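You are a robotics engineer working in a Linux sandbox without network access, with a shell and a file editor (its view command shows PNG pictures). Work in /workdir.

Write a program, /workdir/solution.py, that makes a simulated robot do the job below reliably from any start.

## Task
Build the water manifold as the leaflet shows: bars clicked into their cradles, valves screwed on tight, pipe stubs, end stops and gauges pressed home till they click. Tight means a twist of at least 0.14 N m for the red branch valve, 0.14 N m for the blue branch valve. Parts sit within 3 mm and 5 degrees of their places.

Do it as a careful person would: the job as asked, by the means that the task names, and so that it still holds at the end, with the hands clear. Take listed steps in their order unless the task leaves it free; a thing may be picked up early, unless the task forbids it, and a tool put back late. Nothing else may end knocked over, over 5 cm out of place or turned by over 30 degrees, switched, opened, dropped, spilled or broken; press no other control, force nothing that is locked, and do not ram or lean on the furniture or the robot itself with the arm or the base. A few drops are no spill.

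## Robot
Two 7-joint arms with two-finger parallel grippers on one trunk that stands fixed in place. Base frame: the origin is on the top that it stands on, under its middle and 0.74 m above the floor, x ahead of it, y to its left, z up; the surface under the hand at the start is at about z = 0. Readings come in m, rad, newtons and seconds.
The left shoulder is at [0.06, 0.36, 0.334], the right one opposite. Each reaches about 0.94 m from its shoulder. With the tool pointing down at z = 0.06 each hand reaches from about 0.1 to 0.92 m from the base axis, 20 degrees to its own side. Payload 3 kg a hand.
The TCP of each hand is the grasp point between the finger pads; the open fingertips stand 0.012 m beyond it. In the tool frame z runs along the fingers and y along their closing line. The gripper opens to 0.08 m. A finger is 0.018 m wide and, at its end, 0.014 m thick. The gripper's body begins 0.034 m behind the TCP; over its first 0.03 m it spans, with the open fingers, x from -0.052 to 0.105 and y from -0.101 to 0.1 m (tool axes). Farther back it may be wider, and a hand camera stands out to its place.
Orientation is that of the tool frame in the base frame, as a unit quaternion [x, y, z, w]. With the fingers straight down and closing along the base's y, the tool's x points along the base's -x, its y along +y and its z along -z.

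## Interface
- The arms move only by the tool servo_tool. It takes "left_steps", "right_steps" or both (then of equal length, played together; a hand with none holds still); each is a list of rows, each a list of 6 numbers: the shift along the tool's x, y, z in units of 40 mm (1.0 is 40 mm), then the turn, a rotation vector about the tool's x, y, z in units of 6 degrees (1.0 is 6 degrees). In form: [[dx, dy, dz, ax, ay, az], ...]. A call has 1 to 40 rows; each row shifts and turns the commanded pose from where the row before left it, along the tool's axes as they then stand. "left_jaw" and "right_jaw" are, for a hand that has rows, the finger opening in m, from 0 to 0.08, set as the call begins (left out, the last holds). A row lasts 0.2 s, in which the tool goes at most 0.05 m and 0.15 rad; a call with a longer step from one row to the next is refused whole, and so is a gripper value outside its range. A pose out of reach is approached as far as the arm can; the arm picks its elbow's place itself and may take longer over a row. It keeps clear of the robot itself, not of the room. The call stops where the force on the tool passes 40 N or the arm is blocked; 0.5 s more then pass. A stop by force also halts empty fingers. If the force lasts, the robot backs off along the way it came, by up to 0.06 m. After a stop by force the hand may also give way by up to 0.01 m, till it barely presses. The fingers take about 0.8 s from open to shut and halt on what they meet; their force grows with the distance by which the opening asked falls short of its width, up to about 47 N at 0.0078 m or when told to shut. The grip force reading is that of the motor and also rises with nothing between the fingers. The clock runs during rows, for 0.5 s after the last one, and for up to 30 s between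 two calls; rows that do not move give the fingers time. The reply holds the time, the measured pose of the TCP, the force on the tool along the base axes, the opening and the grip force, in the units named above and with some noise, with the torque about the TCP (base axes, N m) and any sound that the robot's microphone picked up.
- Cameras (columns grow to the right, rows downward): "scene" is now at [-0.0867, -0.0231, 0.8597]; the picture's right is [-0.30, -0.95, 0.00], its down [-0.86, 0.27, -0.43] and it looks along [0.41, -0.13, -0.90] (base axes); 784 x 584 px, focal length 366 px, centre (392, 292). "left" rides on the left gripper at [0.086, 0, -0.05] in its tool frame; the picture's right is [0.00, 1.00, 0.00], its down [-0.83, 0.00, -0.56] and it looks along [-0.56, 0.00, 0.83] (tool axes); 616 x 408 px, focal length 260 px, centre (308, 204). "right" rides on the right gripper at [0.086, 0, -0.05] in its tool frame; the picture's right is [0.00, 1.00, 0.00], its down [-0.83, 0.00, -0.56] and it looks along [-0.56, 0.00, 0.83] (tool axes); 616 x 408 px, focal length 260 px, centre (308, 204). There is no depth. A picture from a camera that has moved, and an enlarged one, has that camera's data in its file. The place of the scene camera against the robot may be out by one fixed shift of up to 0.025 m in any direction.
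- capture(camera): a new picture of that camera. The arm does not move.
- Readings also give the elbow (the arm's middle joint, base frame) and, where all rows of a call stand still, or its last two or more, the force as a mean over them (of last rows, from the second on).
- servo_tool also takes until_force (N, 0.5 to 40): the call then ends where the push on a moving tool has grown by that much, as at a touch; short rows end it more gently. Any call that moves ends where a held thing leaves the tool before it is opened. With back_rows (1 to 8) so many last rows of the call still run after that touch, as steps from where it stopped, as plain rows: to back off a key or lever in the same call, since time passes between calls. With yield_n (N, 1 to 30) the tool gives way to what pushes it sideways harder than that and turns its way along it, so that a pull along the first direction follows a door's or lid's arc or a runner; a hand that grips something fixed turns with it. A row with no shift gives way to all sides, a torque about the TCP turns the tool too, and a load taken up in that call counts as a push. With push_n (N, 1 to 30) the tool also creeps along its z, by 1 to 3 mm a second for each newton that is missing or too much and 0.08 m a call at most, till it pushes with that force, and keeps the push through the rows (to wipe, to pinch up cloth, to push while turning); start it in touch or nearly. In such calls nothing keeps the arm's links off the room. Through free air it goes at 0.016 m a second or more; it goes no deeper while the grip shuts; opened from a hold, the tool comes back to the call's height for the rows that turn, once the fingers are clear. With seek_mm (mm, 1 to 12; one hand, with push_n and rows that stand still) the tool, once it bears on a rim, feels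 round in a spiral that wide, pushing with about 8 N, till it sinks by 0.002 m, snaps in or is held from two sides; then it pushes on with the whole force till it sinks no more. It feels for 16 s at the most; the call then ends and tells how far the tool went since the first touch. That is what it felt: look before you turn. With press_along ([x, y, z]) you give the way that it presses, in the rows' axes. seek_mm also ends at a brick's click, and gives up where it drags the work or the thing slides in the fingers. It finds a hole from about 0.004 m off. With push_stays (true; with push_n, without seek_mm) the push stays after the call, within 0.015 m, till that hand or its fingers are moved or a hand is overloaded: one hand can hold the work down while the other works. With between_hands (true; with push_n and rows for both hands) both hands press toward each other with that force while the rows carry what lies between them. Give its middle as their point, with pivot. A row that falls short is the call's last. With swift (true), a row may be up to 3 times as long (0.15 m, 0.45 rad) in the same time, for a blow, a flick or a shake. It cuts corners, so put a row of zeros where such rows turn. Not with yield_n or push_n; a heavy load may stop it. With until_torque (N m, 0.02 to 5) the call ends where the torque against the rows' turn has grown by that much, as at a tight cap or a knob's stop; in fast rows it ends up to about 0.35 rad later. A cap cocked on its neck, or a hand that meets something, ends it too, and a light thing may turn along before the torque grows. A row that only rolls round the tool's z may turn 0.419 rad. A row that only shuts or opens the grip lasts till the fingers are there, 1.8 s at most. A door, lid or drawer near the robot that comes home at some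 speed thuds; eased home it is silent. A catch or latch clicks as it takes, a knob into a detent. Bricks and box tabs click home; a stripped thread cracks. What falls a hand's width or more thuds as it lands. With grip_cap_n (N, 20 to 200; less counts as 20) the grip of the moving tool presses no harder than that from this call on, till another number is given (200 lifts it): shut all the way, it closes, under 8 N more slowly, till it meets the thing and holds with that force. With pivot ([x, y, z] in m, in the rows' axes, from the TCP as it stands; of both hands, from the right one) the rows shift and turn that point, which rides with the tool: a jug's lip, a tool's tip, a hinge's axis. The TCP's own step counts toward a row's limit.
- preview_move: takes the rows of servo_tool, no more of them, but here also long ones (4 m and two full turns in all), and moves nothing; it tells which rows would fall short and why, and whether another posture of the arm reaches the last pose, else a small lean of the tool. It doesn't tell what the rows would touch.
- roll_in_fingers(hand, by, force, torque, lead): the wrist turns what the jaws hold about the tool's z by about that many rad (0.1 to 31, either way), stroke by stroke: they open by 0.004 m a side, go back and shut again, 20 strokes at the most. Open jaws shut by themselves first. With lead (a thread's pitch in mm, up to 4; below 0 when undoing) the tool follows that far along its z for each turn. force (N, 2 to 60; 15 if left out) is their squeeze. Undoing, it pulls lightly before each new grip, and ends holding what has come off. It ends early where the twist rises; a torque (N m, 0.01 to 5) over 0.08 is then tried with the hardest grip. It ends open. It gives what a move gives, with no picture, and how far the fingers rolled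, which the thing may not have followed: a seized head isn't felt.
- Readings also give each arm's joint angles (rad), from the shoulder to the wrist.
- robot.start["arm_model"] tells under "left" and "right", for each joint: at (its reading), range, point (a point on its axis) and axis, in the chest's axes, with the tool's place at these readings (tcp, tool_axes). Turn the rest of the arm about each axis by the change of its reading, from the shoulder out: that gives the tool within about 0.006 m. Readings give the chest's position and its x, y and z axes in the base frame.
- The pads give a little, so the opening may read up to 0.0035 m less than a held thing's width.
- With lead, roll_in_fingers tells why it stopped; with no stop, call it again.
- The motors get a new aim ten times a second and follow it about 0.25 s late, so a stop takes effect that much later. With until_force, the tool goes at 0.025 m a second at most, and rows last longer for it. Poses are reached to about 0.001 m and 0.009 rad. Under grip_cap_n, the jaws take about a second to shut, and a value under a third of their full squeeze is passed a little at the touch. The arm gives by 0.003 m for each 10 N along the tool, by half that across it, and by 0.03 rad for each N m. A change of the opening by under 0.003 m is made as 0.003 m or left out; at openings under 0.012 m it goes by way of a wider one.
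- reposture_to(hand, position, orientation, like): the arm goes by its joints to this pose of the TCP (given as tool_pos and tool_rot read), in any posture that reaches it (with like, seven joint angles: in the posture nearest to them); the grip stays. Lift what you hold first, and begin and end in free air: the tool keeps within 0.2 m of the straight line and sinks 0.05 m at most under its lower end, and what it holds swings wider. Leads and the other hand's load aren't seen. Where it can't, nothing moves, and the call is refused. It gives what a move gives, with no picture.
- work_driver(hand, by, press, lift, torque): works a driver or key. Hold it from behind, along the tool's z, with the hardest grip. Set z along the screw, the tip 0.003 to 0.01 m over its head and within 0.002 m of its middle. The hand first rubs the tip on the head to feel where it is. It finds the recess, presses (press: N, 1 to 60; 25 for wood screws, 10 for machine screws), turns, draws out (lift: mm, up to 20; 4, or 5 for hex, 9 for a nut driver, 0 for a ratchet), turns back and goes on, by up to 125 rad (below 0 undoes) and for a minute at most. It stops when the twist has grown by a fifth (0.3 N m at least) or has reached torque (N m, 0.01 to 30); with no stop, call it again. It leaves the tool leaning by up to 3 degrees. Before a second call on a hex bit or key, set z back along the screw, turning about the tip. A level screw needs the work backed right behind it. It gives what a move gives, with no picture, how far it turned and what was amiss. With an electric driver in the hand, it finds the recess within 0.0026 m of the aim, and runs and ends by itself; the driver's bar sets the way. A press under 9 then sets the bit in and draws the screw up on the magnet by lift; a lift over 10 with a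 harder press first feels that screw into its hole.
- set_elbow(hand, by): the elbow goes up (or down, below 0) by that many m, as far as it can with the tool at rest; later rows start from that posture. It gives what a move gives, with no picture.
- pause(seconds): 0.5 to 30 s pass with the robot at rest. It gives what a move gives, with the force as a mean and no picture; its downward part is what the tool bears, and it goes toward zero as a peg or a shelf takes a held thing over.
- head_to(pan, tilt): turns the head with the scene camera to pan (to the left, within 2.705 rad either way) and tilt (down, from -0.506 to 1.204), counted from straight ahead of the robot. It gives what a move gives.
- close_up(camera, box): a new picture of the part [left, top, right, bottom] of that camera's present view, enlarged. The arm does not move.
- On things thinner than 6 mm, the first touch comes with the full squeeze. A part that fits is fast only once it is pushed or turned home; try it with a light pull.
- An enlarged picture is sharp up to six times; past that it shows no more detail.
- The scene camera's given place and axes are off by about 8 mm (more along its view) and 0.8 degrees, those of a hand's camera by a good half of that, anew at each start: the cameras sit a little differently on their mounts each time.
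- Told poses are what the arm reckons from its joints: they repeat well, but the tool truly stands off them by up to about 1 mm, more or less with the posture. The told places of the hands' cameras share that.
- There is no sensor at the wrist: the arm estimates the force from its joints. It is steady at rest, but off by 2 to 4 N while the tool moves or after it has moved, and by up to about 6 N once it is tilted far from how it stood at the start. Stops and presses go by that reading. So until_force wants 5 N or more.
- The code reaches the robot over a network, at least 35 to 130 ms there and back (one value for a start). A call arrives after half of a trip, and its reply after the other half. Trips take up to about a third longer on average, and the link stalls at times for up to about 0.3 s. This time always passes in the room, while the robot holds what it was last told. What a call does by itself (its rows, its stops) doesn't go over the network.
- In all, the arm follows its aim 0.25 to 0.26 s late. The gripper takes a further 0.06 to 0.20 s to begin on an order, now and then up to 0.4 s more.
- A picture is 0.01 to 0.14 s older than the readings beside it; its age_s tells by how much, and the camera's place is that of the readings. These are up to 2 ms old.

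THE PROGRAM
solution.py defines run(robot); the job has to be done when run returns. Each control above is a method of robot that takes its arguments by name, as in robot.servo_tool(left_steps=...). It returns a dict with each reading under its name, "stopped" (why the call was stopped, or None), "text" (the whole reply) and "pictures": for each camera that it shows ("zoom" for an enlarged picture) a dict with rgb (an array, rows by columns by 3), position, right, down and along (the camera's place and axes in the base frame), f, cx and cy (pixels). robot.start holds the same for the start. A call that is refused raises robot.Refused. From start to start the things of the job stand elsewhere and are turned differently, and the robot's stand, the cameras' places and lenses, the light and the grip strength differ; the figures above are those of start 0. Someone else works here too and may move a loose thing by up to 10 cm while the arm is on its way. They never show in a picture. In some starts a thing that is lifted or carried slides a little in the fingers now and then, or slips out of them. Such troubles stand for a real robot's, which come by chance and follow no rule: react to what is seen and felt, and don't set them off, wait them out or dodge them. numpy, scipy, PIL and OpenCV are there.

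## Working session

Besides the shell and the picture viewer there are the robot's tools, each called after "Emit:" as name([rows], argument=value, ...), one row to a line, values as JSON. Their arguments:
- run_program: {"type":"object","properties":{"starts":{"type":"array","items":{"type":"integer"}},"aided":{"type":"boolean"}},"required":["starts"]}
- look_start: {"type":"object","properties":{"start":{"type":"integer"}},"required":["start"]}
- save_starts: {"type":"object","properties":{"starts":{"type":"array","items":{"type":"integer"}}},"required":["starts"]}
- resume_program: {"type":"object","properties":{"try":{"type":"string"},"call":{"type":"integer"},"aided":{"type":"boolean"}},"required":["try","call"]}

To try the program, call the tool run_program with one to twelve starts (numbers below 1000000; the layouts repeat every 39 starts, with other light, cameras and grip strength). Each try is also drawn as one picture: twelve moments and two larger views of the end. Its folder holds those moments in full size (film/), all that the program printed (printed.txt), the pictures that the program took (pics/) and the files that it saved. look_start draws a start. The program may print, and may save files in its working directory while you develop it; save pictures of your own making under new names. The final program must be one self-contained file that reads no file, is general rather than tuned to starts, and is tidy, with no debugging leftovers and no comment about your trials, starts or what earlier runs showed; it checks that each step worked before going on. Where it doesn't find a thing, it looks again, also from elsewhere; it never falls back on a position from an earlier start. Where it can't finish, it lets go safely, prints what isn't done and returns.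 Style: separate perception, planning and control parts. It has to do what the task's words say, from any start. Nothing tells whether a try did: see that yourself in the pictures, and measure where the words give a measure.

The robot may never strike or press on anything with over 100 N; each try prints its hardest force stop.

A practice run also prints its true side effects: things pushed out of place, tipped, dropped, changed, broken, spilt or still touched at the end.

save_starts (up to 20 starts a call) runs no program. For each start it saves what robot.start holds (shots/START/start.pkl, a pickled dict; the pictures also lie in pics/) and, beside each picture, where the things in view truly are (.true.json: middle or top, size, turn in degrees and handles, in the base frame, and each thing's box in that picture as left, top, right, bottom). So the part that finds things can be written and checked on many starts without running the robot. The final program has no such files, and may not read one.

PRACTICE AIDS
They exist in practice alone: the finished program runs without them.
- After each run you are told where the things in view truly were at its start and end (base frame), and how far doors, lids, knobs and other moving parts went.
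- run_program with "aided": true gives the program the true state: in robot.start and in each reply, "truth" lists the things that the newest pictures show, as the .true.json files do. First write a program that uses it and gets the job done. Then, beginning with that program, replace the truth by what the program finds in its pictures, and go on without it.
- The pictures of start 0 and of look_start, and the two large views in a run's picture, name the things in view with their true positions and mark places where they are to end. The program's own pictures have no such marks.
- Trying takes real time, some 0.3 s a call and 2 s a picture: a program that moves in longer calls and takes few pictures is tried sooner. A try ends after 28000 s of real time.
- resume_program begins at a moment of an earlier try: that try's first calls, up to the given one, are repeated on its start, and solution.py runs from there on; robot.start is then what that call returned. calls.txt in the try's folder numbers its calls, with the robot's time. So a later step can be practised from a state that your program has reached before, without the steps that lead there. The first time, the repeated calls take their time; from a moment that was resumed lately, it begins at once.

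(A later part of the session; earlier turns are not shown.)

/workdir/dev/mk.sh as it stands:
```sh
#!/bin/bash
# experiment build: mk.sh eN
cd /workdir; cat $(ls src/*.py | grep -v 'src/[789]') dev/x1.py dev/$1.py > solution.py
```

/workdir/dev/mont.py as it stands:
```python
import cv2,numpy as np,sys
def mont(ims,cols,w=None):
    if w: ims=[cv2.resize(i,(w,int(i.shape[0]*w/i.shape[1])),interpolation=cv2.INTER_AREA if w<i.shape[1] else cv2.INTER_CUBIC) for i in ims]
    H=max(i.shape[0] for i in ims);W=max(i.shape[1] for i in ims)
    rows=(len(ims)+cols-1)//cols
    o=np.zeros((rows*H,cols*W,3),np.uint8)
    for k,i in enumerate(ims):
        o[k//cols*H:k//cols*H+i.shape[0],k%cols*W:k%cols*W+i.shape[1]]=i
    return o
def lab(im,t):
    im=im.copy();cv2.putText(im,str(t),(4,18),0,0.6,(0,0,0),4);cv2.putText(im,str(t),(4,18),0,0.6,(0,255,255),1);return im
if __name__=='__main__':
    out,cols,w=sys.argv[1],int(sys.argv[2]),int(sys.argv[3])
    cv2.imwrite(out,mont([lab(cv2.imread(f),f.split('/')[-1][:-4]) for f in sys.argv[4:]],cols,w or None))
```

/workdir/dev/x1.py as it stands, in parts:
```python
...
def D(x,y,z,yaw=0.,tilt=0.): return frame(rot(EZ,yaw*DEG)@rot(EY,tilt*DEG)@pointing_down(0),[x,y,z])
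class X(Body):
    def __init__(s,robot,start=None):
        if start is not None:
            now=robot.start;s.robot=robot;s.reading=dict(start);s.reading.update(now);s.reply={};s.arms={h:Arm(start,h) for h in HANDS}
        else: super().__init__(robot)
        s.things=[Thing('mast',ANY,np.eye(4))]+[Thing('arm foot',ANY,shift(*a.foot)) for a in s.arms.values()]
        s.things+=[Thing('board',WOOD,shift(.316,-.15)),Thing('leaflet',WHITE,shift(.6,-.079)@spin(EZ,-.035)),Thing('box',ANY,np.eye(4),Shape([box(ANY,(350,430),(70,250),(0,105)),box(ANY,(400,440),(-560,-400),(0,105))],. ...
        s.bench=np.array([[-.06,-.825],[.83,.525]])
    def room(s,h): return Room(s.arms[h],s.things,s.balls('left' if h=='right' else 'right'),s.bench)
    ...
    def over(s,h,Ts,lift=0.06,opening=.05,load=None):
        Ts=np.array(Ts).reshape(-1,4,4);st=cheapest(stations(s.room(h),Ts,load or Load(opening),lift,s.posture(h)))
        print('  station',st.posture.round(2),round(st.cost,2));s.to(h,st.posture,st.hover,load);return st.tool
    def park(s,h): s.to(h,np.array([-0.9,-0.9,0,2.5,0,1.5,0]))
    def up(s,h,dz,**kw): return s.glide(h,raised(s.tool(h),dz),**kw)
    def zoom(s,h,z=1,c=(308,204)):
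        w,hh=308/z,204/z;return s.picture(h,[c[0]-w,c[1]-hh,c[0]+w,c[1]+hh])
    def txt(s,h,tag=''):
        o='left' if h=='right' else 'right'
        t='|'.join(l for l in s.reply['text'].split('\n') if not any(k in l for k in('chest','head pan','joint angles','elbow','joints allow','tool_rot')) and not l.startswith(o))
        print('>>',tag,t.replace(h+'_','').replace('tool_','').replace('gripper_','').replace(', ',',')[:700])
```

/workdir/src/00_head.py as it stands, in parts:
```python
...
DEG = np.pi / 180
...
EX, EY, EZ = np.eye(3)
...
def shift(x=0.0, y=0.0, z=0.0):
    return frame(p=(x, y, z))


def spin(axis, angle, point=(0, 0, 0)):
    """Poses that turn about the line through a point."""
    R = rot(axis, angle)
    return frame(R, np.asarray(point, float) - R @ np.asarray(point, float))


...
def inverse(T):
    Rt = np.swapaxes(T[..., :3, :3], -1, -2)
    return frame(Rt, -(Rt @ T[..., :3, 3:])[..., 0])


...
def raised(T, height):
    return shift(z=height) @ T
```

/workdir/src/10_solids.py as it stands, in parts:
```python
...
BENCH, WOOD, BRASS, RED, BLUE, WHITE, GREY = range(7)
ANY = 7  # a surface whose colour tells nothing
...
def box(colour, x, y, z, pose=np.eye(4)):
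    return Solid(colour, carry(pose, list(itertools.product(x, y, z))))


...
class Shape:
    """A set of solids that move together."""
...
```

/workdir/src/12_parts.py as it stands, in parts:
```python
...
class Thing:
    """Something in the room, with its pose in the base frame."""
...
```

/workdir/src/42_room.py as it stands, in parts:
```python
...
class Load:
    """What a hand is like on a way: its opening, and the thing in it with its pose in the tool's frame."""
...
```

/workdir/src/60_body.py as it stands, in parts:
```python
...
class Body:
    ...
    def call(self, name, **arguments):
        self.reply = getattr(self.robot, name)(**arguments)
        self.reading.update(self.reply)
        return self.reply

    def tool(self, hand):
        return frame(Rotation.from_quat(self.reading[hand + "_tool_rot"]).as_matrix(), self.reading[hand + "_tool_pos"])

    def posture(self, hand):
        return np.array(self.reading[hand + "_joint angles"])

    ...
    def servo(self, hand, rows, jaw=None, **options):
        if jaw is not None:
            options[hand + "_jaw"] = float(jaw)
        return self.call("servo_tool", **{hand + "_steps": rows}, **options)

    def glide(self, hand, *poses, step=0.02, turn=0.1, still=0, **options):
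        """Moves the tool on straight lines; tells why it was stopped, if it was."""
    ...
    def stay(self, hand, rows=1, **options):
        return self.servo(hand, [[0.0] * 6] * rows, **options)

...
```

```bash
cd /workdir && python3 - <<'E'
import re
s=open('dev/x1.py').read()
s=s.replace("        s.bench=np","""        s.valve=Thing('valve',RED,shift(.2645,.068)@spin(EZ,np.pi))
        s.loose=[Thing('box',ANY,shift(x,y),Shape([box(ANY,(-32,32),(-32,32),(0,38))],.008)) for x,y in((.371,.022),(.334,.294),(.143,-.232),(.522,-.159))]
        s.things+=s.loose+[s.valve]
        s.bench=np""")
open('dev/x1.py','w').write(s)
E
cat > dev/e5.py <<'E'
def run(robot):
    b=X(robot);h='left'
    b.park('right')
    T=b.over(h,[D(0.1505,0.171,0.018,-107.4+f,t) for f in(0,180) for t in(0,15,-15,30,-30)],lift=.08)
    b.glide(h,T,jaw=0.05,still=2)
    b.stay(h,jaw=0.0)
    bar=Thing('bar',RED,shift(.1505,.171)@spin(EZ,-107.4*DEG));hold=inverse(T)@bar.pose;L=Load(.028,bar,hold)
    b.up(h,.08,still=3)
    T=b.over(h,[shift(.269,-.15,.02)@spin(EZ,s*np.pi/2)@inverse(hold) for s in(1,-1)],load=L)
    b.glide(h,raised(T,.022),still=3)
    b.glide(h,raised(T,-.004),until_force=8);b.txt(h,'touch')
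    down=(T[:3,:3].T@-EZ).tolist()
    b.stay(h,10,push_n=30,press_along=down);b.txt(h,'push')
    b.stay(h,jaw=0.05)
    b.up(h,.1)
    bar.pose=shift(.2685,-.15,.02)@spin(EZ,np.pi/2);b.things+=[bar];b.things.remove(b.valve)
    T=b.over(h,[D(0.2645,0.068,0.057,y) for y in(-90,0,90)]);b.glide(h,T,still=2,jaw=0.045);b.zoom(h)
    b.stay(h,jaw=0.0);b.txt(h,'grip valve')
    b.up(h,.12,still=3);b.txt(h,'up');b.zoom(h)
    T=b.over(h,D(0.269,-0.15,0.125,-45));b.glide(h,T,still=3);b.txt(h,'over');b.zoom(h,2,(308,260))
    b.up(h,-.025,until_force=6);b.txt(h,'touch');b.zoom(h,2,(308,260))
    b.stay(h,5,push_n=10);b.txt(h,'push');b.zoom(h,2,(308,260))
    for k in range(3):
        b.call('roll_in_fingers',hand=h,by=6.28,force=20,torque=0.2,lead=1.5);b.txt(h,'roll');b.zoom(h,2,(308,260))
E
dev/mk.sh e5
```

```text
(no output)
```

Emit:
run_program(starts=[0])

```text
start 0: the program ran to its end; ended at 119 s after 33 calls; force stops 1, the hardest at 40 N; side effects: none; picture: runs/014_start0/film.png
truly, at the start (base frame, m): hot manifold bar middle [0.15, 0.171, 0.02], turned -107.0 degrees; red branch valve middle [0.371, 0.022, 0.014], turned -170.0 degrees; long red pipe stub middle [0.374, 0.219, 0.055], turned -76.0 degrees; pressure gauge middle [0.522, -0.159, 0.02], turned -81.0 degrees; red branch valve middle [0.259, 0.068, 0.029], turned -90.0 degrees; short red pipe stub middle [0.388, 0.16, 0.04], turned -76.0 degrees; end stop middle [0.476, 0.183, 0.013], turned -71.0 degrees; red branch valve middle [0.334, 0.294, 0.014], turned -5.0 degrees; short red pipe stub middle [0.402, 0.102, 0.04], turned -76.0 degrees; end stop middle [0.592, 0.208, 0.013], turned -99.0 degrees; cold manifold bar middle [0.302, -0.477, 0.02], turned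 -72.0 degrees; blue branch valve middle [0.143, -0.232, 0.014], turned -10.0 degrees; short blue pipe stub middle [0.423, -0.42, 0.04], turned -92.0 degrees; end stop middle [0.498, -0.392, 0.013], turned -95.0 degrees; blue branch valve middle [0.587, -0.538, 0.014], turned 129.0 degrees; short blue pipe stub middle [0.422, -0.48, 0.04], turned -92.0 degrees
truly, at the end (base frame, m): hot manifold bar middle [0.268, -0.15, 0.041], turned -90.0 degrees; long red pipe stub middle [0.374, 0.219, 0.055], turned -76.0 degrees; pressure gauge middle [0.522, -0.159, 0.02], turned -81.0 degrees; red branch valve middle [0.268, -0.154, 0.082], turned 5.0 degrees; short red pipe stub middle [0.388, 0.16, 0.04], turned -76.0 degrees; end stop middle [0.476, 0.183, 0.013], turned -71.0 degrees; red branch valve middle [0.334, 0.294, 0.014], turned -5.0 degrees; end stop middle [0.592, 0.208, 0.013], turned -99.0 degrees; cold manifold bar middle [0.302, -0.477, 0.02], turned -72.0 degrees; blue branch valve middle [0.143, -0.232, 0.014], turned -10.0 degrees; short blue pipe stub middle [0.423, -0.42, 0.04], turned -92.0 degrees; end stop middle [0.498, -0.392, 0.013], turned -95.0 degrees; blue branch valve middle [0.587, -0.538, 0.014], turned 129.0 degrees; short blue pipe stub middle [0.422, -0.48, 0.04], turned -92.0 degrees; end stop middle [0.552, -0.341, 0.013], turned -69.0 degrees; long blue pipe stub middle [0.42, -0.54, 0.055], turned -92.0 degrees
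0.078
  station [ 1.03  0.63  0.23  1.77 -0.3   1.28 -0.15] 1.11
  route 3 0.4 sim 4.5 dq 0.012
>> touch t: 19.6|pos: [0.2685,-0.1497,0.0501]|force: [-1.0,1.5,-6.3]|moment: [0.02,0.0,0.03]|width: 0.028|force: 46.3|stops so far: 1,the hardest at 40 N|stopped in row 2 (left hand): the force on the tool changed by as much as was asked; the commanded pose now lies on the row's line,as far along as the tool got
>> push t: 22.2|pos: [0.2684,-0.1492,0.0473]|force: [-9.1,17.5,25.8]|mean force: [-7.11,16.99,21.24]|moment: [0.26,-0.23,0.24]|width: 0.028|force: 47.1|stops so far: 1,the hardest at 40 N
  station [ 0.98 -0.08 -0.02  2.86 -0.    0.35  0.96] 0.23
  route 2 0.05 sim 2.6 dq 0.124
>> grip valve t: 31.6|pos: [0.2646,0.0676,0.0572]|force: [-0.9,-0.2,0.4]|mean force: [-0.85,-0.09,0.31]|moment: [0.13,-0.29,0.18]|width: 0.0244|force: 46.7|stops so far: 1,the hardest at 40 N
>> up t: 34.2|pos: [0.2647,0.0683,0.1769]|force: [-1.3,0.2,-3.7]|mean force: [-1.09,0.42,-2.94]|moment: [0.05,-0.26,-0.12]|width: 0.0244|force: 46.9|stops so far: 1,the hardest at 40 N
  station [ 0.98  0.22  0.2   2.21 -0.07  0.72  0.44] 0.13
  route 2 0.03 sim 1.9 dq 0.043
>> over t: 37.9|pos: [0.2688,-0.1493,0.1252]|force: [-0.3,0.4,-0.1]|mean force: [-0.29,0.24,-0.37]|moment: [-0.13,-0.01,0.16]|width: 0.0244|force: 47.0|stops so far: 1,the hardest at 40 N
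>> touch t: 39.2|pos: [0.2686,-0.1491,0.1182]|force: [0.3,0.2,1.0]|moment: [-0.02,0.12,0.01]|width: 0.0244|force: 47.0|stops so far: 1,the hardest at 40 N|stopped in row 2 (left hand): the force on the tool changed by as much as was asked; the commanded pose now lies on the row's line,as far along as the tool got
>> push t: 40.9|pos: [0.2685,-0.1496,0.1181]|force: [-0.8,2.4,7.7]|mean force: [-0.74,2.36,7.81]|moment: [0.06,0.14,0.01]|width: 0.0244|force: 46.5|stops so far: 1,the hardest at 40 N
>> roll t: 60.8|pos: [0.2683,-0.1498,0.1102]|force: [0.0,-0.6,-0.2]|mean force: [-0.03,-0.49,-0.24]|moment: [0.22,0.04,0.01]|width: 0.0389|force: 0.0|stops so far: 1,the hardest at 40 N|fingers rolled: 6.283|strokes: 3
>> roll t: 89.6|pos: [0.2679,-0.149,0.1079]|force: [0.1,-0.2,-0.6]|mean force: [0.07,0.08,-0.62]|moment: [-0.05,-0.03,0.13]|width: 0.0367|force: 0.1|stops so far: 1,the hardest at 40 N|fingers rolled: 6.283|strokes: 3
>> roll t: 118.8|pos: [0.2671,-0.1491,0.1069]|force: [0.5,-0.6,-0.6]|mean force: [0.47,-0.51,-0.68]|moment: [0.17,-0.22,0.1]|width: 0.0386|force: 0.1|stops so far: 1,the hardest at 40 N|fingers rolled: 6.283|strokes: 3
```

```bash
cd /workdir && head -5 runs/014_start0/printed.txt | cut -c1-300; cat runs/014_start0/calls.txt | tr '\n' ';'; ls runs/014_start0/pics runs/014_start0/film; python3 dev/mont.py v/a.png 3 500 runs/014_start0/pics/*zoom.png
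```

```text
  route 2 0.15 sim 3.1 dq 0.023
  station [ 1.96 -0.24 -0.75  3.   -0.61  0.88 -0.09] 3.3
  route 2 0.06 sim 3.9 dq 0.078
  station [ 1.03  0.63  0.23  1.77 -0.3   1.28 -0.15] 1.11
  route 3 0.4 sim 4.5 dq 0.012
1 1.7 s reposture_to;2 3.1 s reposture_to;3 5.1 s reposture_to;4 7.0 s reposture_to;5 8.6 s servo_tool;6 10.3 s servo_tool;7 12.2 s servo_tool;8 15.1 s reposture_to;9 16.7 s reposture_to;10 18.3 s servo_tool;11 19.6 s servo_tool;12 22.2 s servo_tool;13 24.2 s servo_tool;14 26.0 s servo_tool;15 28.6 s reposture_to;16 30.4 s servo_tool;17 30.5 s close_up;18 31.6 s servo_tool;19 34.2 s servo_tool;20 34.3 s close_up;21 36.1 s reposture_to;22 37.9 s servo_tool;23 38.0 s close_up;24 39.2 s servo_tool;25 39.3 s close_up;26 40.9 s servo_tool;27 40.9 s close_up;28 60.8 s roll_in_fingers;29 60.8 s close_up;30 89.6 s roll_in_fingers;31 89.7 s close_up;32 118.8 s roll_in_fingers;33 118.8 s close_up;runs/014_start0/film:
00_0s.png
01_5s.png
02_10s.png
03_17s.png
04_22s.png
05_29s.png
06_34s.png
07_39s.png
08_61s.png
09_90s.png
10_119s.png
11_119s.png

runs/014_start0/pics:
000_left.json
000_left.png
000_right.json
000_right.png
000_scene.json
000_scene.png
022_zoom.json
022_zoom.png
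026_zoom.json
026_zoom.png
029_zoom.json
029_zoom.png
032_zoom.json
032_zoom.png
034_zoom.json
034_zoom.png
037_zoom.json
037_zoom.png
040_zoom.json
040_zoom.png
043_zoom.json
043_zoom.png
```

View /workdir/v/a.png

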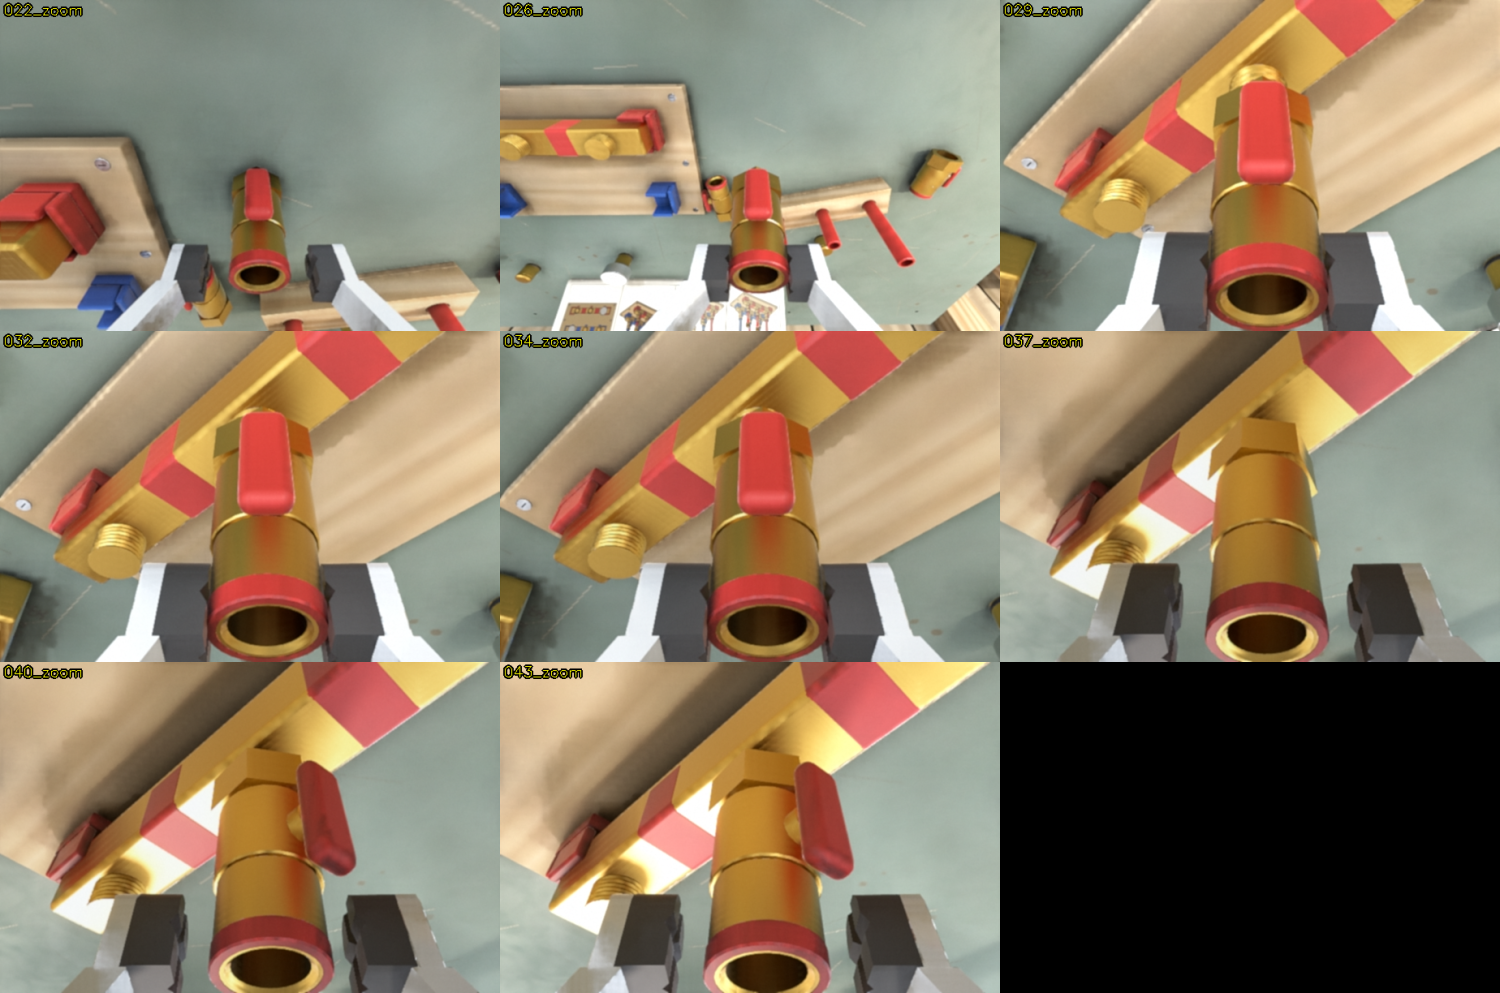

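```bash
cd /workdir && cat > dev/e6.py <<'E'
def run(robot):
    b=X(robot,pickle.load(open('/workdir/shots/0/start.pkl','rb')));h='left'
    T=b.tool(h);print(T.round(3),b.posture(h));b.zoom(h)
    for k in range(8):
        b.up(h,-.01,jaw=.05,still=3);b.txt(h,'down');print(b.posture(h))
        if b.reply['stopped']: break
    b.zoom(h);robot.capture(camera='scene')
E
dev/mk.sh e6
```

```text
(no output)
```

Emit:
resume_program(try="014_start0", call=4)

```text
start 0: the program ran to its end; ended at 18 s after 11 calls; force stops 0; side effects: branch bar is still touched; picture: runs/015_start0/film.png
truly, at the start (base frame, m): hot manifold bar middle [0.15, 0.171, 0.02], turned -107.0 degrees; red branch valve middle [0.371, 0.022, 0.014], turned -170.0 degrees; long red pipe stub middle [0.374, 0.219, 0.055], turned -76.0 degrees; pressure gauge middle [0.522, -0.159, 0.02], turned -81.0 degrees; red branch valve middle [0.259, 0.068, 0.029], turned -90.0 degrees; short red pipe stub middle [0.388, 0.16, 0.04], turned -76.0 degrees; end stop middle [0.476, 0.183, 0.013], turned -71.0 degrees; red branch valve middle [0.334, 0.294, 0.014], turned -5.0 degrees; short red pipe stub middle [0.402, 0.102, 0.04], turned -76.0 degrees; end stop middle [0.592, 0.208, 0.013], turned -99.0 degrees; cold manifold bar middle [0.302, -0.477, 0.02], turned -72.0 degrees; blue branch valve middle [0.143, -0.232, 0.014], turned -10.0 degrees; short blue pipe stub middle [0.423, -0.42, 0.04], turned -92.0 degrees; end stop middle [0.498, -0.392, 0.013], turned -95.0 degrees; blue branch valve middle [0.587, -0.538, 0.014], turned 129.0 degrees; short blue pipe stub middle [0.422, -0.48, 0.04], turned -92.0 degrees
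truly, at the end (base frame, m): hot manifold bar middle [0.15, 0.171, 0.02], turned -107.0 degrees; red branch valve middle [0.371, 0.022, 0.014], turned -170.0 degrees; long red pipe stub middle [0.374, 0.219, 0.055], turned -76.0 degrees; pressure gauge middle [0.522, -0.159, 0.02], turned -81.0 degrees; red branch valve middle [0.259, 0.068, 0.029], turned -90.0 degrees; short red pipe stub middle [0.388, 0.16, 0.04], turned -76.0 degrees; end stop middle [0.476, 0.183, 0.013], turned -71.0 degrees; short red pipe stub middle [0.402, 0.102, 0.04], turned -76.0 degrees; end stop middle [0.592, 0.208, 0.013], turned -99.0 degrees; cold manifold bar middle [0.302, -0.477, 0.02], turned -72.0 degrees; blue branch valve middle [0.143, -0.232, 0.014], turned -10.0 degrees; short blue pipe stub middle [0.423, -0.42, 0.04], turned -92.0 degrees; end stop middle [0.498, -0.392, 0.013], turned -95.0 degrees; blue branch valve middle [0.587, -0.538, 0.014], turned 129.0 degrees; short blue pipe stub middle [0.422, -0.48, 0.04], turned -92.0 degrees; end stop middle [0.552, -0.341, 0.013], turned -69.0 degrees
[[ 0.261  0.954  0.149  0.15 ]
 [ 0.828 -0.301  0.474  0.171]
 [ 0.497 -0.    -0.868  0.097]
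 [ 0.     0.     0.     1.   ]] [ 1.894 -0.225 -0.677  3.002 -0.583  0.859 -0.108]
>> down t: 8.4|pos: [0.1504,0.1712,0.0876]|force: [0.7,0.9,0.1]|mean force: [0.64,0.74,0.11]|moment: [0.03,0.04,0.17]|width: 0.0501|force: 0.1
[ 1.901 -0.168 -0.681  2.998 -0.567  0.805 -0.115]
>> down t: 9.8|pos: [0.1513,0.1708,0.0777]|force: [-0.1,-0.4,-0.1]|mean force: [-0.06,-0.55,-0.25]|moment: [0.02,-0.09,0.13]|width: 0.0501|force: 0.1
[ 1.909 -0.108 -0.682  2.995 -0.55   0.749 -0.126]
>> down t: 11.2|pos: [0.1507,0.1708,0.0679]|force: [-0.2,0.3,-0.4]|mean force: [-0.13,0.22,-0.28]|moment: [0.02,-0.04,-0.01]|width: 0.0501|force: 0.0
[ 1.92  -0.045 -0.677  2.99  -0.52   0.696 -0.138]
>> down t: 12.6|pos: [0.1504,0.1711,0.0579]|force: [0.3,0.6,0.9]|mean force: [0.24,0.47,0.74]|moment: [0.02,-0.18,0.26]|width: 0.0501|force: 0.0
[ 1.925  0.016 -0.668  2.986 -0.487  0.639 -0.154]
>> down t: 13.9|pos: [0.1504,0.1714,0.0477]|force: [1.6,0.3,0.6]|mean force: [1.5,0.28,0.43]|moment: [-0.1,0.05,0.27]|width: 0.0501|force: 0.0
[ 1.925  0.077 -0.653  2.981 -0.45   0.586 -0.173]
>> down t: 15.3|pos: [0.1508,0.172,0.038]|force: [-0.5,-0.3,0.3]|mean force: [-0.27,-0.23,0.56]|moment: [0.0,-0.19,0.13]|width: 0.0501|force: 0.1
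[ 1.918  0.136 -0.63   2.976 -0.41   0.534 -0.195]
>> down t: 16.7|pos: [0.1507,0.1716,0.0273]|force: [0.9,-0.1,0.7]|mean force: [0.84,-0.16,0.53]|moment: [0.09,-0.07,0.37]|width: 0.0501|force: 0.1
[ 1.904  0.199 -0.597  2.967 -0.363  0.482 -0.218]
>> down t: 18.1|pos: [0.1511,0.1715,0.0182]|force: [0.9,1.9,5.2]|mean force: [1.07,2.01,5.66]|moment: [-0.29,-0.08,0.33]|width: 0.0501|force: 0.2
[ 1.927  0.251 -0.595  2.964 -0.3    0.428 -0.258]
```

```bash
cd /workdir && cat > dev/e6.py <<'E'
def run(robot):
    b=X(robot,pickle.load(open('/workdir/shots/0/start.pkl','rb')));h='left'
    print(b.posture(h))
    for k in range(5):
        b.call('roll_in_fingers',hand=h,by=5.0,force=20,torque=0.2,lead=1.5);b.txt(h,'roll');print(b.posture(h));b.zoom(h,2,(308,260))
        if b.reply['stopped']: break
    print(b.reply['text'])
E
dev/mk.sh e6
```

```text
(no output)
```

Emit:
resume_program(try="014_start0", call=33)

```text
start 0: the program ran to its end; ended at 244 s after 10 calls; force stops 1, the hardest at 40 N; side effects: none; picture: runs/016_start0/film.png
truly, at the start (base frame, m): hot manifold bar middle [0.15, 0.171, 0.02], turned -107.0 degrees; red branch valve middle [0.371, 0.022, 0.014], turned -170.0 degrees; long red pipe stub middle [0.374, 0.219, 0.055], turned -76.0 degrees; pressure gauge middle [0.522, -0.159, 0.02], turned -81.0 degrees; red branch valve middle [0.259, 0.068, 0.029], turned -90.0 degrees; short red pipe stub middle [0.388, 0.16, 0.04], turned -76.0 degrees; end stop middle [0.476, 0.183, 0.013], turned -71.0 degrees; red branch valve middle [0.334, 0.294, 0.014], turned -5.0 degrees; short red pipe stub middle [0.402, 0.102, 0.04], turned -76.0 degrees; end stop middle [0.592, 0.208, 0.013], turned -99.0 degrees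; cold manifold bar middle [0.302, -0.477, 0.02], turned -72.0 degrees; blue branch valve middle [0.143, -0.232, 0.014], turned -10.0 degrees; short blue pipe stub middle [0.423, -0.42, 0.04], turned -92.0 degrees; end stop middle [0.498, -0.392, 0.013], turned -95.0 degrees; blue branch valve middle [0.587, -0.538, 0.014], turned 129.0 degrees; short blue pipe stub middle [0.422, -0.48, 0.04], turned -92.0 degrees
truly, at the end (base frame, m): hot manifold bar middle [0.268, -0.15, 0.041], turned -90.0 degrees; long red pipe stub middle [0.374, 0.219, 0.055], turned -76.0 degrees; pressure gauge middle [0.522, -0.159, 0.02], turned -81.0 degrees; red branch valve middle [0.269, -0.154, 0.082], turned 15.0 degrees; short red pipe stub middle [0.388, 0.16, 0.04], turned -76.0 degrees; end stop middle [0.476, 0.183, 0.013], turned -71.0 degrees; red branch valve middle [0.334, 0.294, 0.014], turned -5.0 degrees; end stop middle [0.592, 0.208, 0.013], turned -99.0 degrees; cold manifold bar middle [0.302, -0.477, 0.02], turned -72.0 degrees; blue branch valve middle [0.143, -0.232, 0.014], turned -10.0 degrees; short blue pipe stub middle [0.423, -0.42, 0.04], turned -92.0 degrees; end stop middle [0.498, -0.392, 0.013], turned -95.0 degrees; blue branch valve middle [0.587, -0.538, 0.014], turned 129.0 degrees; short blue pipe stub middle [0.422, -0.48, 0.04], turned -92.0 degrees; end stop middle [0.552, -0.341, 0.013], turned -69.0 degrees; long blue pipe stub middle [0.42, -0.54, 0.055], turned -92.0 degrees
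[ 0.305  0.579  0.867  2.176 -0.724  0.705 -2.255]
>> roll t: 147.9|pos: [0.2676,-0.1498,0.1052]|force: [-0.1,-0.3,-0.8]|mean force: [-0.08,-0.26,-0.75]|moment: [0.11,-0.1,-0.04]|width: 0.0389|force: 0.1|stops so far: 1,the hardest at 40 N|fingers rolled: 4.992|strokes: 3
[ 0.513  0.478  0.654  2.197 -0.532  0.62  -1.079]
>> roll t: 168.0|pos: [0.2683,-0.1493,0.1041]|force: [-0.1,0.3,0.8]|mean force: [-0.39,0.23,0.61]|moment: [0.02,0.03,0.03]|width: 0.0389|force: 0.0|stops so far: 1,the hardest at 40 N|fingers rolled: 4.992|strokes: 3
[ 0.223  0.651  0.953  2.164 -0.845  0.75  -2.738]
>> roll t: 195.7|pos: [0.2681,-0.149,0.1038]|force: [-0.5,0.2,-0.6]|mean force: [-0.4,0.15,-0.54]|moment: [-0.05,-0.15,0.03]|width: 0.0389|force: 0.0|stops so far: 1,the hardest at 40 N|fingers rolled: 4.992|strokes: 3
[ 0.422  0.522  0.745  2.185 -0.644  0.658 -1.56 ]
>> roll t: 214.9|pos: [0.2676,-0.1505,0.103]|force: [-0.5,0.5,-0.6]|mean force: [-0.33,0.38,-0.53]|moment: [-0.08,-0.12,-0.03]|width: 0.0389|force: 0.1|stops so far: 1,the hardest at 40 N|fingers rolled: 4.992|strokes: 3
[ 0.173  0.71   1.016  2.155 -0.944  0.799 -3.229]
>> roll t: 244.3|pos: [0.2678,-0.1495,0.1033]|force: [-0.7,1.1,-0.4]|mean force: [-1.06,0.96,-0.33]|moment: [-0.04,-0.23,-0.05]|width: 0.0389|force: 0.1|stops so far: 1,the hardest at 40 N|fingers rolled: 4.992|strokes: 3
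[ 0.349  0.565  0.826  2.178 -0.744  0.689 -2.051]
t: 244.3
left_tool_pos: [0.2678, -0.1495, 0.1033]
left_tool_rot: [0.953, -0.301, 0.018, -0.011]
left_force: [-0.7, 1.1, -0.4]
left_mean force: [-1.06, 0.96, -0.33]
left_moment: [-0.04, -0.23, -0.05]
left_gripper_width: 0.0389
left_gripper_force: 0.1
left_joint angles: [0.349, 0.565, 0.826, 2.178, -0.744, 0.689, -2.051]
left_elbow: [0.2429, 0.229, 0.5711]
right_tool_pos: [0.2381, -0.5843, 0.4632]
right_tool_rot: [0.434, 0.901, -0.008, 0.02]
right_force: [0.3, -0.3, -1.6]
right_mean force: [0.42, -0.22, -1.55]
right_moment: [-0.15, 0.25, -0.18]
right_gripper_width: 0.0801
right_gripper_force: 0.1
right_joint angles: [-0.918, -0.901, 0.01, 2.499, 0.012, 1.501, -0.014]
right_elbow: [-0.058, -0.204, 0.5951]
chest position: [0.0, -0.0001, 0.3339]
chest axes: [[1.0, 0.0, 0.0], [0.0, 1.0, 0.0], [0.0, 0.0, 1.0]]
head pan, tilt: [-0.305, 1.124]
stops so far: 1, the hardest at 40 N
fingers rolled: 4.992
strokes: 3
```

```bash
cd /workdir && python3 dev/mont.py v/a.png 3 500 $(ls runs/016_start0/pics/*zoom.png | tail -6)
```

```text
(no output)
```

View /workdir/v/a.png

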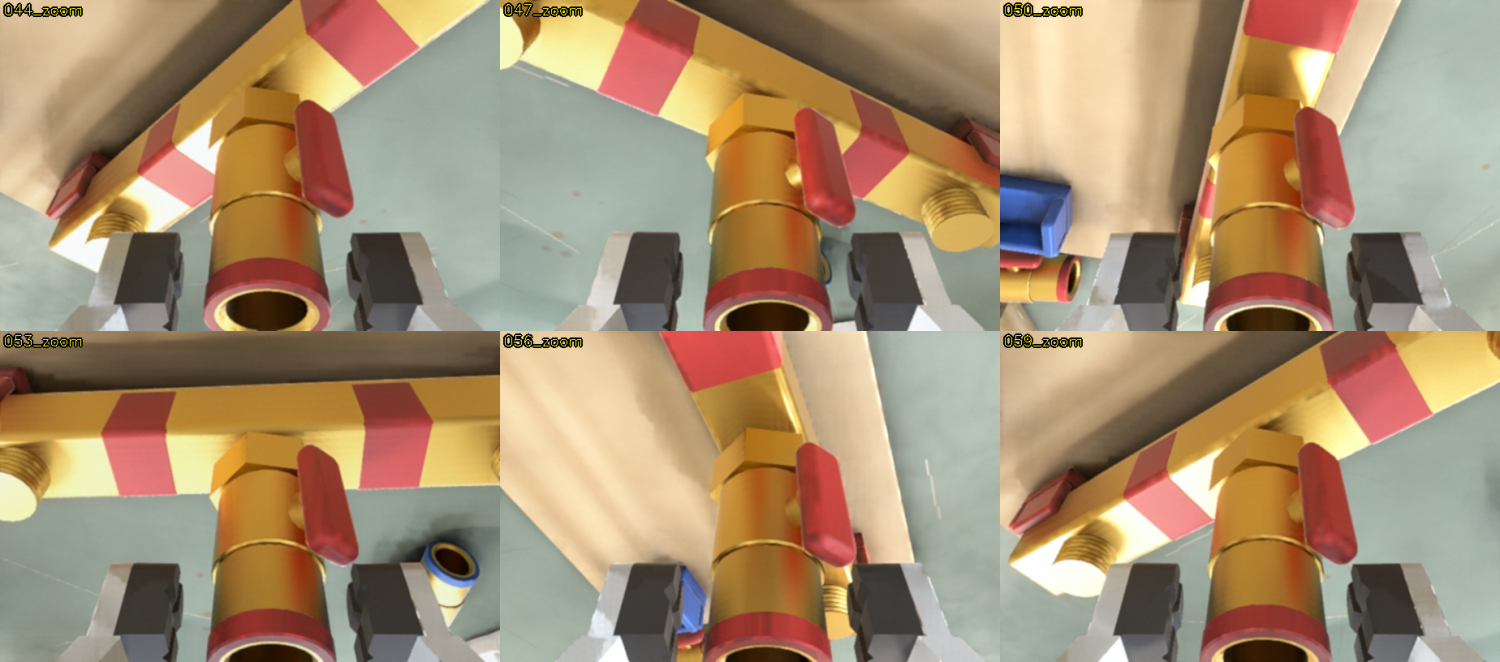

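```bash
cd /workdir && cat > dev/e6.py <<'E'
def run(robot):
    b=X(robot,pickle.load(open('/workdir/shots/0/start.pkl','rb')));h='left'
    for k in range(2):
        b.servo(h,[[0,0,0,0,0,-3.5]]*12,jaw=.04);b.txt(h,'back')
        b.stay(h,jaw=0);
        for j in range(4):
            b.servo(h,[[0,0,0,0,0,2]]*5+[[0]*6]*2,push_n=10+10*k);b.txt(h,'turn')
        b.stay(h,jaw=.04)
    b.zoom(h,2,(308,260))
E
dev/mk.sh e6
```

```text
(no output)
```

Emit:
resume_program(try="014_start0", call=33)

```text
start 0: the program ran to its end; ended at 146 s after 15 calls; force stops 0; side effects: none; picture: runs/017_start0/film.png
truly, at the start (base frame, m): hot manifold bar middle [0.15, 0.171, 0.02], turned -107.0 degrees; red branch valve middle [0.371, 0.022, 0.014], turned -170.0 degrees; long red pipe stub middle [0.374, 0.219, 0.055], turned -76.0 degrees; pressure gauge middle [0.522, -0.159, 0.02], turned -81.0 degrees; red branch valve middle [0.259, 0.068, 0.029], turned -90.0 degrees; short red pipe stub middle [0.388, 0.16, 0.04], turned -76.0 degrees; end stop middle [0.476, 0.183, 0.013], turned -71.0 degrees; red branch valve middle [0.334, 0.294, 0.014], turned -5.0 degrees; short red pipe stub middle [0.402, 0.102, 0.04], turned -76.0 degrees; end stop middle [0.592, 0.208, 0.013], turned -99.0 degrees; cold manifold bar middle [0.302, -0.477, 0.02], turned -72.0 degrees; blue branch valve middle [0.143, -0.232, 0.014], turned -10.0 degrees; short blue pipe stub middle [0.423, -0.42, 0.04], turned -92.0 degrees; end stop middle [0.498, -0.392, 0.013], turned -95.0 degrees; blue branch valve middle [0.587, -0.538, 0.014], turned 129.0 degrees; short blue pipe stub middle [0.422, -0.48, 0.04], turned -92.0 degrees
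truly, at the end (base frame, m): hot manifold bar middle [0.268, -0.15, 0.04], turned -90.0 degrees; red branch valve middle [0.371, 0.022, 0.014], turned -170.0 degrees; long red pipe stub middle [0.374, 0.219, 0.055], turned -76.0 degrees; red branch valve middle [0.27, -0.153, 0.081], turned 29.0 degrees; short red pipe stub middle [0.388, 0.16, 0.04], turned -76.0 degrees; end stop middle [0.476, 0.183, 0.013], turned -71.0 degrees; red branch valve middle [0.334, 0.294, 0.014], turned -5.0 degrees; cold manifold bar middle [0.302, -0.477, 0.02], turned -72.0 degrees; blue branch valve middle [0.143, -0.232, 0.014], turned -10.0 degrees; short blue pipe stub middle [0.423, -0.42, 0.04], turned -92.0 degrees; end stop middle [0.498, -0.392, 0.013], turned -95.0 degrees; blue branch valve middle [0.587, -0.538, 0.014], turned 129.0 degrees; short blue pipe stub middle [0.422, -0.48, 0.04], turned -92.0 degrees; end stop middle [0.552, -0.341, 0.013], turned -69.0 degrees; long blue pipe stub middle [0.42, -0.54, 0.055], turned -92.0 degrees; pressure gauge middle [0.42, -0.693, 0.02], turned -57.0 degrees
>> back t: 121.8|pos: [0.2672,-0.1491,0.1062]|force: [0.5,-0.4,-1.2]|moment: [0.04,0.16,0.1]|width: 0.0386|force: 0.0|stops so far: 1,the hardest at 40 N
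>> turn t: 124.8|pos: [0.2676,-0.1501,0.106]|force: [-0.9,0.8,9.3]|mean force: [-0.86,0.76,9.27]|moment: [0.03,-0.1,-0.02]|width: 0.0249|force: 46.8|stops so far: 1,the hardest at 40 N
>> turn t: 126.8|pos: [0.2675,-0.1504,0.1055]|force: [-0.1,3.4,9.1]|mean force: [-0.12,3.27,9.13]|moment: [-0.38,0.16,0.04]|width: 0.0249|force: 47.2|stops so far: 1,the hardest at 40 N
>> turn t: 128.7|pos: [0.2676,-0.1501,0.1052]|force: [1.6,0.1,8.9]|mean force: [1.58,0.07,9.15]|moment: [-0.04,0.29,-0.04]|width: 0.0249|force: 47.2|stops so far: 1,the hardest at 40 N
>> turn t: 130.7|pos: [0.2678,-0.1504,0.1049]|force: [0.7,0.9,8.6]|mean force: [0.05,1.51,9.73]|moment: [-0.01,0.25,0.03]|width: 0.0249|force: 47.2|stops so far: 1,the hardest at 40 N
>> back t: 135.1|pos: [0.2673,-0.1491,0.1003]|force: [0.3,1.3,0.3]|moment: [-0.02,-0.14,-0.04]|width: 0.0398|force: 0.1|stops so far: 1,the hardest at 40 N
>> turn t: 138.0|pos: [0.268,-0.1506,0.098]|force: [-1.6,5.5,19.8]|mean force: [-1.44,5.1,19.04]|moment: [0.17,-0.16,0.0]|width: 0.0255|force: 47.1|stops so far: 1,the hardest at 40 N
>> turn t: 140.0|pos: [0.2676,-0.1508,0.0973]|force: [-1.0,2.3,17.7]|mean force: [-1.18,3.6,18.71]|moment: [0.03,-0.06,0.17]|width: 0.0255|force: 47.0|stops so far: 1,the hardest at 40 N
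>> turn t: 142.0|pos: [0.2672,-0.1508,0.0968]|force: [-3.2,1.4,19.7]|mean force: [-3.22,1.5,19.71]|moment: [0.19,0.3,0.13]|width: 0.0255|force: 47.5|stops so far: 1,the hardest at 40 N
>> turn t: 143.9|pos: [0.267,-0.1501,0.0962]|force: [-2.7,6.2,20.8]|mean force: [-2.42,6.25,19.99]|moment: [0.04,-0.26,0.13]|width: 0.0255|force: 46.8|stops so far: 1,the hardest at 40 N
```

```bash
cd /workdir && cat > dev/e6.py <<'E'
def run(robot):
    b=X(robot,pickle.load(open('/workdir/shots/0/start.pkl','rb')));h='left'
    bar=Thing('bar',RED,shift(.2685,-.15,.02)@spin(EZ,np.pi/2))
    T=b.over(h,[D(0.2685,-0.15,0.075,y) for y in(-90,0,90)]);b.glide(h,T,still=2,jaw=0.0)
    b.up(h,-.01,until_force=8);b.txt(h,'touch')
    for n in(15,20,24,27,30):
        b.stay(h,8,push_n=n);b.txt(h,'push%d'%n)
        if 'heard' in b.reply: break
    b.up(h,.06)
    b.things+=[bar];b.things.remove(b.valve)
    T=b.over(h,[D(0.2645,0.068,0.057,y) for y in(-90,0,90)]);b.glide(h,T,still=2,jaw=0.045)
    b.stay(h,jaw=0.0)
    b.up(h,.12,still=3)
    T=b.over(h,D(0.2683,-0.150,0.125,-45));b.glide(h,T,still=3);b.txt(h,'over');b.zoom(h,2,(308,260))
    b.up(h,-.025,until_force=6);b.txt(h,'touch');b.zoom(h,2,(308,260))
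    b.stay(h,5,push_n=12,seek_mm=4);b.txt(h,'seek');b.zoom(h,2,(308,260))
    for k in range(6):
        b.call('roll_in_fingers',hand=h,by=4,force=20,torque=0.2,lead=1.5);b.txt(h,'roll');b.zoom(h,2,(308,260))
        if b.reply['stopped']: break
E
sed -i "s/'joints allow','tool_rot'/'joints allow','tool_rot','stops so far'/" dev/x1.py
dev/mk.sh e6
```

```text
(no output)
```

Emit:
resume_program(try="014_start0", call=14)

```text
start 0: the program ran to its end; ended at 175 s after 29 calls; force stops 1, the hardest at 40 N; side effects: none; picture: runs/018_start0/film.png
truly, at the start (base frame, m): hot manifold bar middle [0.15, 0.171, 0.02], turned -107.0 degrees; red branch valve middle [0.371, 0.022, 0.014], turned -170.0 degrees; long red pipe stub middle [0.374, 0.219, 0.055], turned -76.0 degrees; pressure gauge middle [0.522, -0.159, 0.02], turned -81.0 degrees; red branch valve middle [0.259, 0.068, 0.029], turned -90.0 degrees; short red pipe stub middle [0.388, 0.16, 0.04], turned -76.0 degrees; end stop middle [0.476, 0.183, 0.013], turned -71.0 degrees; red branch valve middle [0.334, 0.294, 0.014], turned -5.0 degrees; short red pipe stub middle [0.402, 0.102, 0.04], turned -76.0 degrees; end stop middle [0.592, 0.208, 0.013], turned -99.0 degrees; cold manifold bar middle [0.302, -0.477, 0.02], turned -72.0 degrees; blue branch valve middle [0.143, -0.232, 0.014], turned -10.0 degrees; short blue pipe stub middle [0.423, -0.42, 0.04], turned -92.0 degrees; end stop middle [0.498, -0.392, 0.013], turned -95.0 degrees; blue branch valve middle [0.587, -0.538, 0.014], turned 129.0 degrees; short blue pipe stub middle [0.422, -0.48, 0.04], turned -92.0 degrees
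truly, at the end (base frame, m): hot manifold bar middle [0.268, -0.15, 0.04], turned -90.0 degrees; long red pipe stub middle [0.374, 0.219, 0.055], turned -76.0 degrees; pressure gauge middle [0.522, -0.159, 0.02], turned -81.0 degrees; red branch valve middle [0.265, -0.147, 0.077], turned -129.0 degrees; short red pipe stub middle [0.388, 0.16, 0.04], turned -76.0 degrees; end stop middle [0.476, 0.183, 0.013], turned -71.0 degrees; red branch valve middle [0.334, 0.294, 0.014], turned -5.0 degrees; end stop middle [0.592, 0.208, 0.013], turned -99.0 degrees; cold manifold bar middle [0.302, -0.477, 0.02], turned -72.0 degrees; blue branch valve middle [0.143, -0.232, 0.014], turned -10.0 degrees; short blue pipe stub middle [0.423, -0.42, 0.04], turned -92.0 degrees; end stop middle [0.498, -0.392, 0.013], turned -95.0 degrees; blue branch valve middle [0.587, -0.538, 0.014], turned 129.0 degrees; short blue pipe stub middle [0.422, -0.48, 0.04], turned -92.0 degrees; end stop middle [0.552, -0.341, 0.013], turned -69.0 degrees; long blue pipe stub middle [0.42, -0.54, 0.055], turned -92.0 degrees
he commanded pose now lies on the row's line,as far along as the tool got
>> push15 t: 33.0|pos: [0.2687,-0.1505,0.0731]|force: [-2.9,5.4,14.6]|mean force: [-2.67,5.07,13.8]|moment: [0.3,-0.12,0.09]|width: 0.0|force: 36.1
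>> push20 t: 35.2|pos: [0.2684,-0.1502,0.0722]|force: [-4.0,8.2,19.3]|mean force: [-4.09,7.28,19.09]|moment: [0.24,-0.12,0.09]|width: 0.0|force: 36.4|heard: snap
  station [ 0.98 -0.08 -0.02  2.86 -0.    0.35  0.96] 0.16
  route 2 0.05 sim 2.6 dq 0.019
  station [ 0.99  0.22  0.2   2.21 -0.06  0.72  0.44] 0.13
  route 2 0.05 sim 1.9 dq 0.008
>> over t: 48.7|pos: [0.2677,-0.1497,0.1257]|force: [-0.2,-0.1,-1.0]|mean force: [-0.21,-0.16,-1.13]|moment: [0.06,-0.12,0.03]|width: 0.0244|force: 47.3
>> touch t: 50.4|pos: [0.2683,-0.15,0.1107]|force: [-1.0,0.4,0.9]|moment: [-0.09,-0.22,-0.02]|width: 0.0244|force: 46.9|stopped in row 2 (left hand): the force on the tool changed by as much as was asked; the commanded pose now lies on the row's line,as far along as the tool got
>> seek t: 59.0|pos: [0.2684,-0.1501,0.1106]|force: [-0.9,1.8,0.8]|mean force: [-1.39,1.49,7.73]|moment: [-0.1,-0.22,0.08]|width: 0.0244|force: 47.3|the left tool went since the first touch: [0.0,-0.0001,-0.0001]|stopped in row 5 (left hand): it sank and bears again,or is held from two sides; the commanded pose is now the measured one
>> roll t: 67.6|pos: [0.2687,-0.1497,0.1095]|force: [0.2,-0.2,-1.0]|mean force: [0.25,-0.27,-0.58]|moment: [-0.09,0.0,0.07]|width: 0.0389|force: 0.1|fingers rolled: 3.997|strokes: 2
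>> roll t: 96.1|pos: [0.2682,-0.1499,0.1086]|force: [-0.6,-0.1,-1.1]|mean force: [-0.61,-0.06,-1.15]|moment: [0.11,-0.08,0.2]|width: 0.0389|force: 0.1|fingers rolled: 3.997|strokes: 3
>> roll t: 115.7|pos: [0.2688,-0.1503,0.1079]|force: [-0.4,-0.1,-0.9]|mean force: [-0.31,0.0,-1.0]|moment: [0.02,-0.1,-0.01]|width: 0.0392|force: 0.1|fingers rolled: 3.997|strokes: 3
>> roll t: 134.6|pos: [0.2676,-0.1494,0.1065]|force: [-0.6,0.1,-0.7]|mean force: [-0.55,0.1,-0.65]|moment: [-0.05,-0.15,-0.09]|width: 0.0361|force: 0.1|fingers rolled: 3.997|strokes: 3
>> roll t: 152.7|pos: [0.268,-0.1505,0.1061]|force: [0.3,-0.5,-1.4]|mean force: [0.31,-0.37,-1.35]|moment: [-0.01,-0.04,0.04]|width: 0.0361|force: 0.0|fingers rolled: 3.997|strokes: 2
>> roll t: 175.1|pos: [0.268,-0.1501,0.1059]|force: [-0.3,-0.6,-0.2]|mean force: [-0.57,-1.19,-0.45]|moment: [0.16,-0.15,0.11]|width: 0.0384|force: 0.1|fingers rolled: 0.035|strokes: 2|stopped: the twist at the wrist rose to the torque asked for
```

```bash
cd /workdir && python3 dev/mont.py v/a.png 4 380 $(ls runs/018_start0/pics/*zoom.png | tail -8); tail -32 runs/018_start0/calls.txt | tr '\n' ';'
cat > dev/e6.py <<'E'
def run(robot):
    b=X(robot,pickle.load(open('/workdir/shots/0/start.pkl','rb')));h='left'
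    def tr():
        r=robot.capture(camera=h)
        for t in r['truth']:
            if 'valve' in str(t.get('name')) and abs(t['middle'][1]+.15)<.02: print(t)
    tr()
    for t in (.2,.3,.45,.6,.9,1.3):
        b.call('roll_in_fingers',hand=h,by=1.5,force=20,torque=t,lead=1.5);b.txt(h,'roll %s'%t);tr()
E
dev/mk.sh e6
```

```text
12 22.2 s servo_tool;13 24.2 s servo_tool;14 26.0 s servo_tool;15 28.1 s reposture_to;16 29.9 s servo_tool;17 30.9 s servo_tool;18 33.0 s servo_tool;19 35.2 s servo_tool;20 36.4 s servo_tool;21 39.0 s reposture_to;22 40.8 s servo_tool;23 42.5 s servo_tool;24 45.0 s servo_tool;25 46.9 s reposture_to;26 48.7 s servo_tool;27 48.8 s close_up;28 50.4 s servo_tool;29 50.4 s close_up;30 59.0 s servo_tool;31 59.1 s close_up;32 67.6 s roll_in_fingers;33 67.7 s close_up;34 96.1 s roll_in_fingers;35 96.2 s close_up;36 115.7 s roll_in_fingers;37 115.7 s close_up;38 134.6 s roll_in_fingers;39 134.6 s close_up;40 152.7 s roll_in_fingers;41 152.7 s close_up;42 175.1 s roll_in_fingers;43 175.2 s close_up;
```

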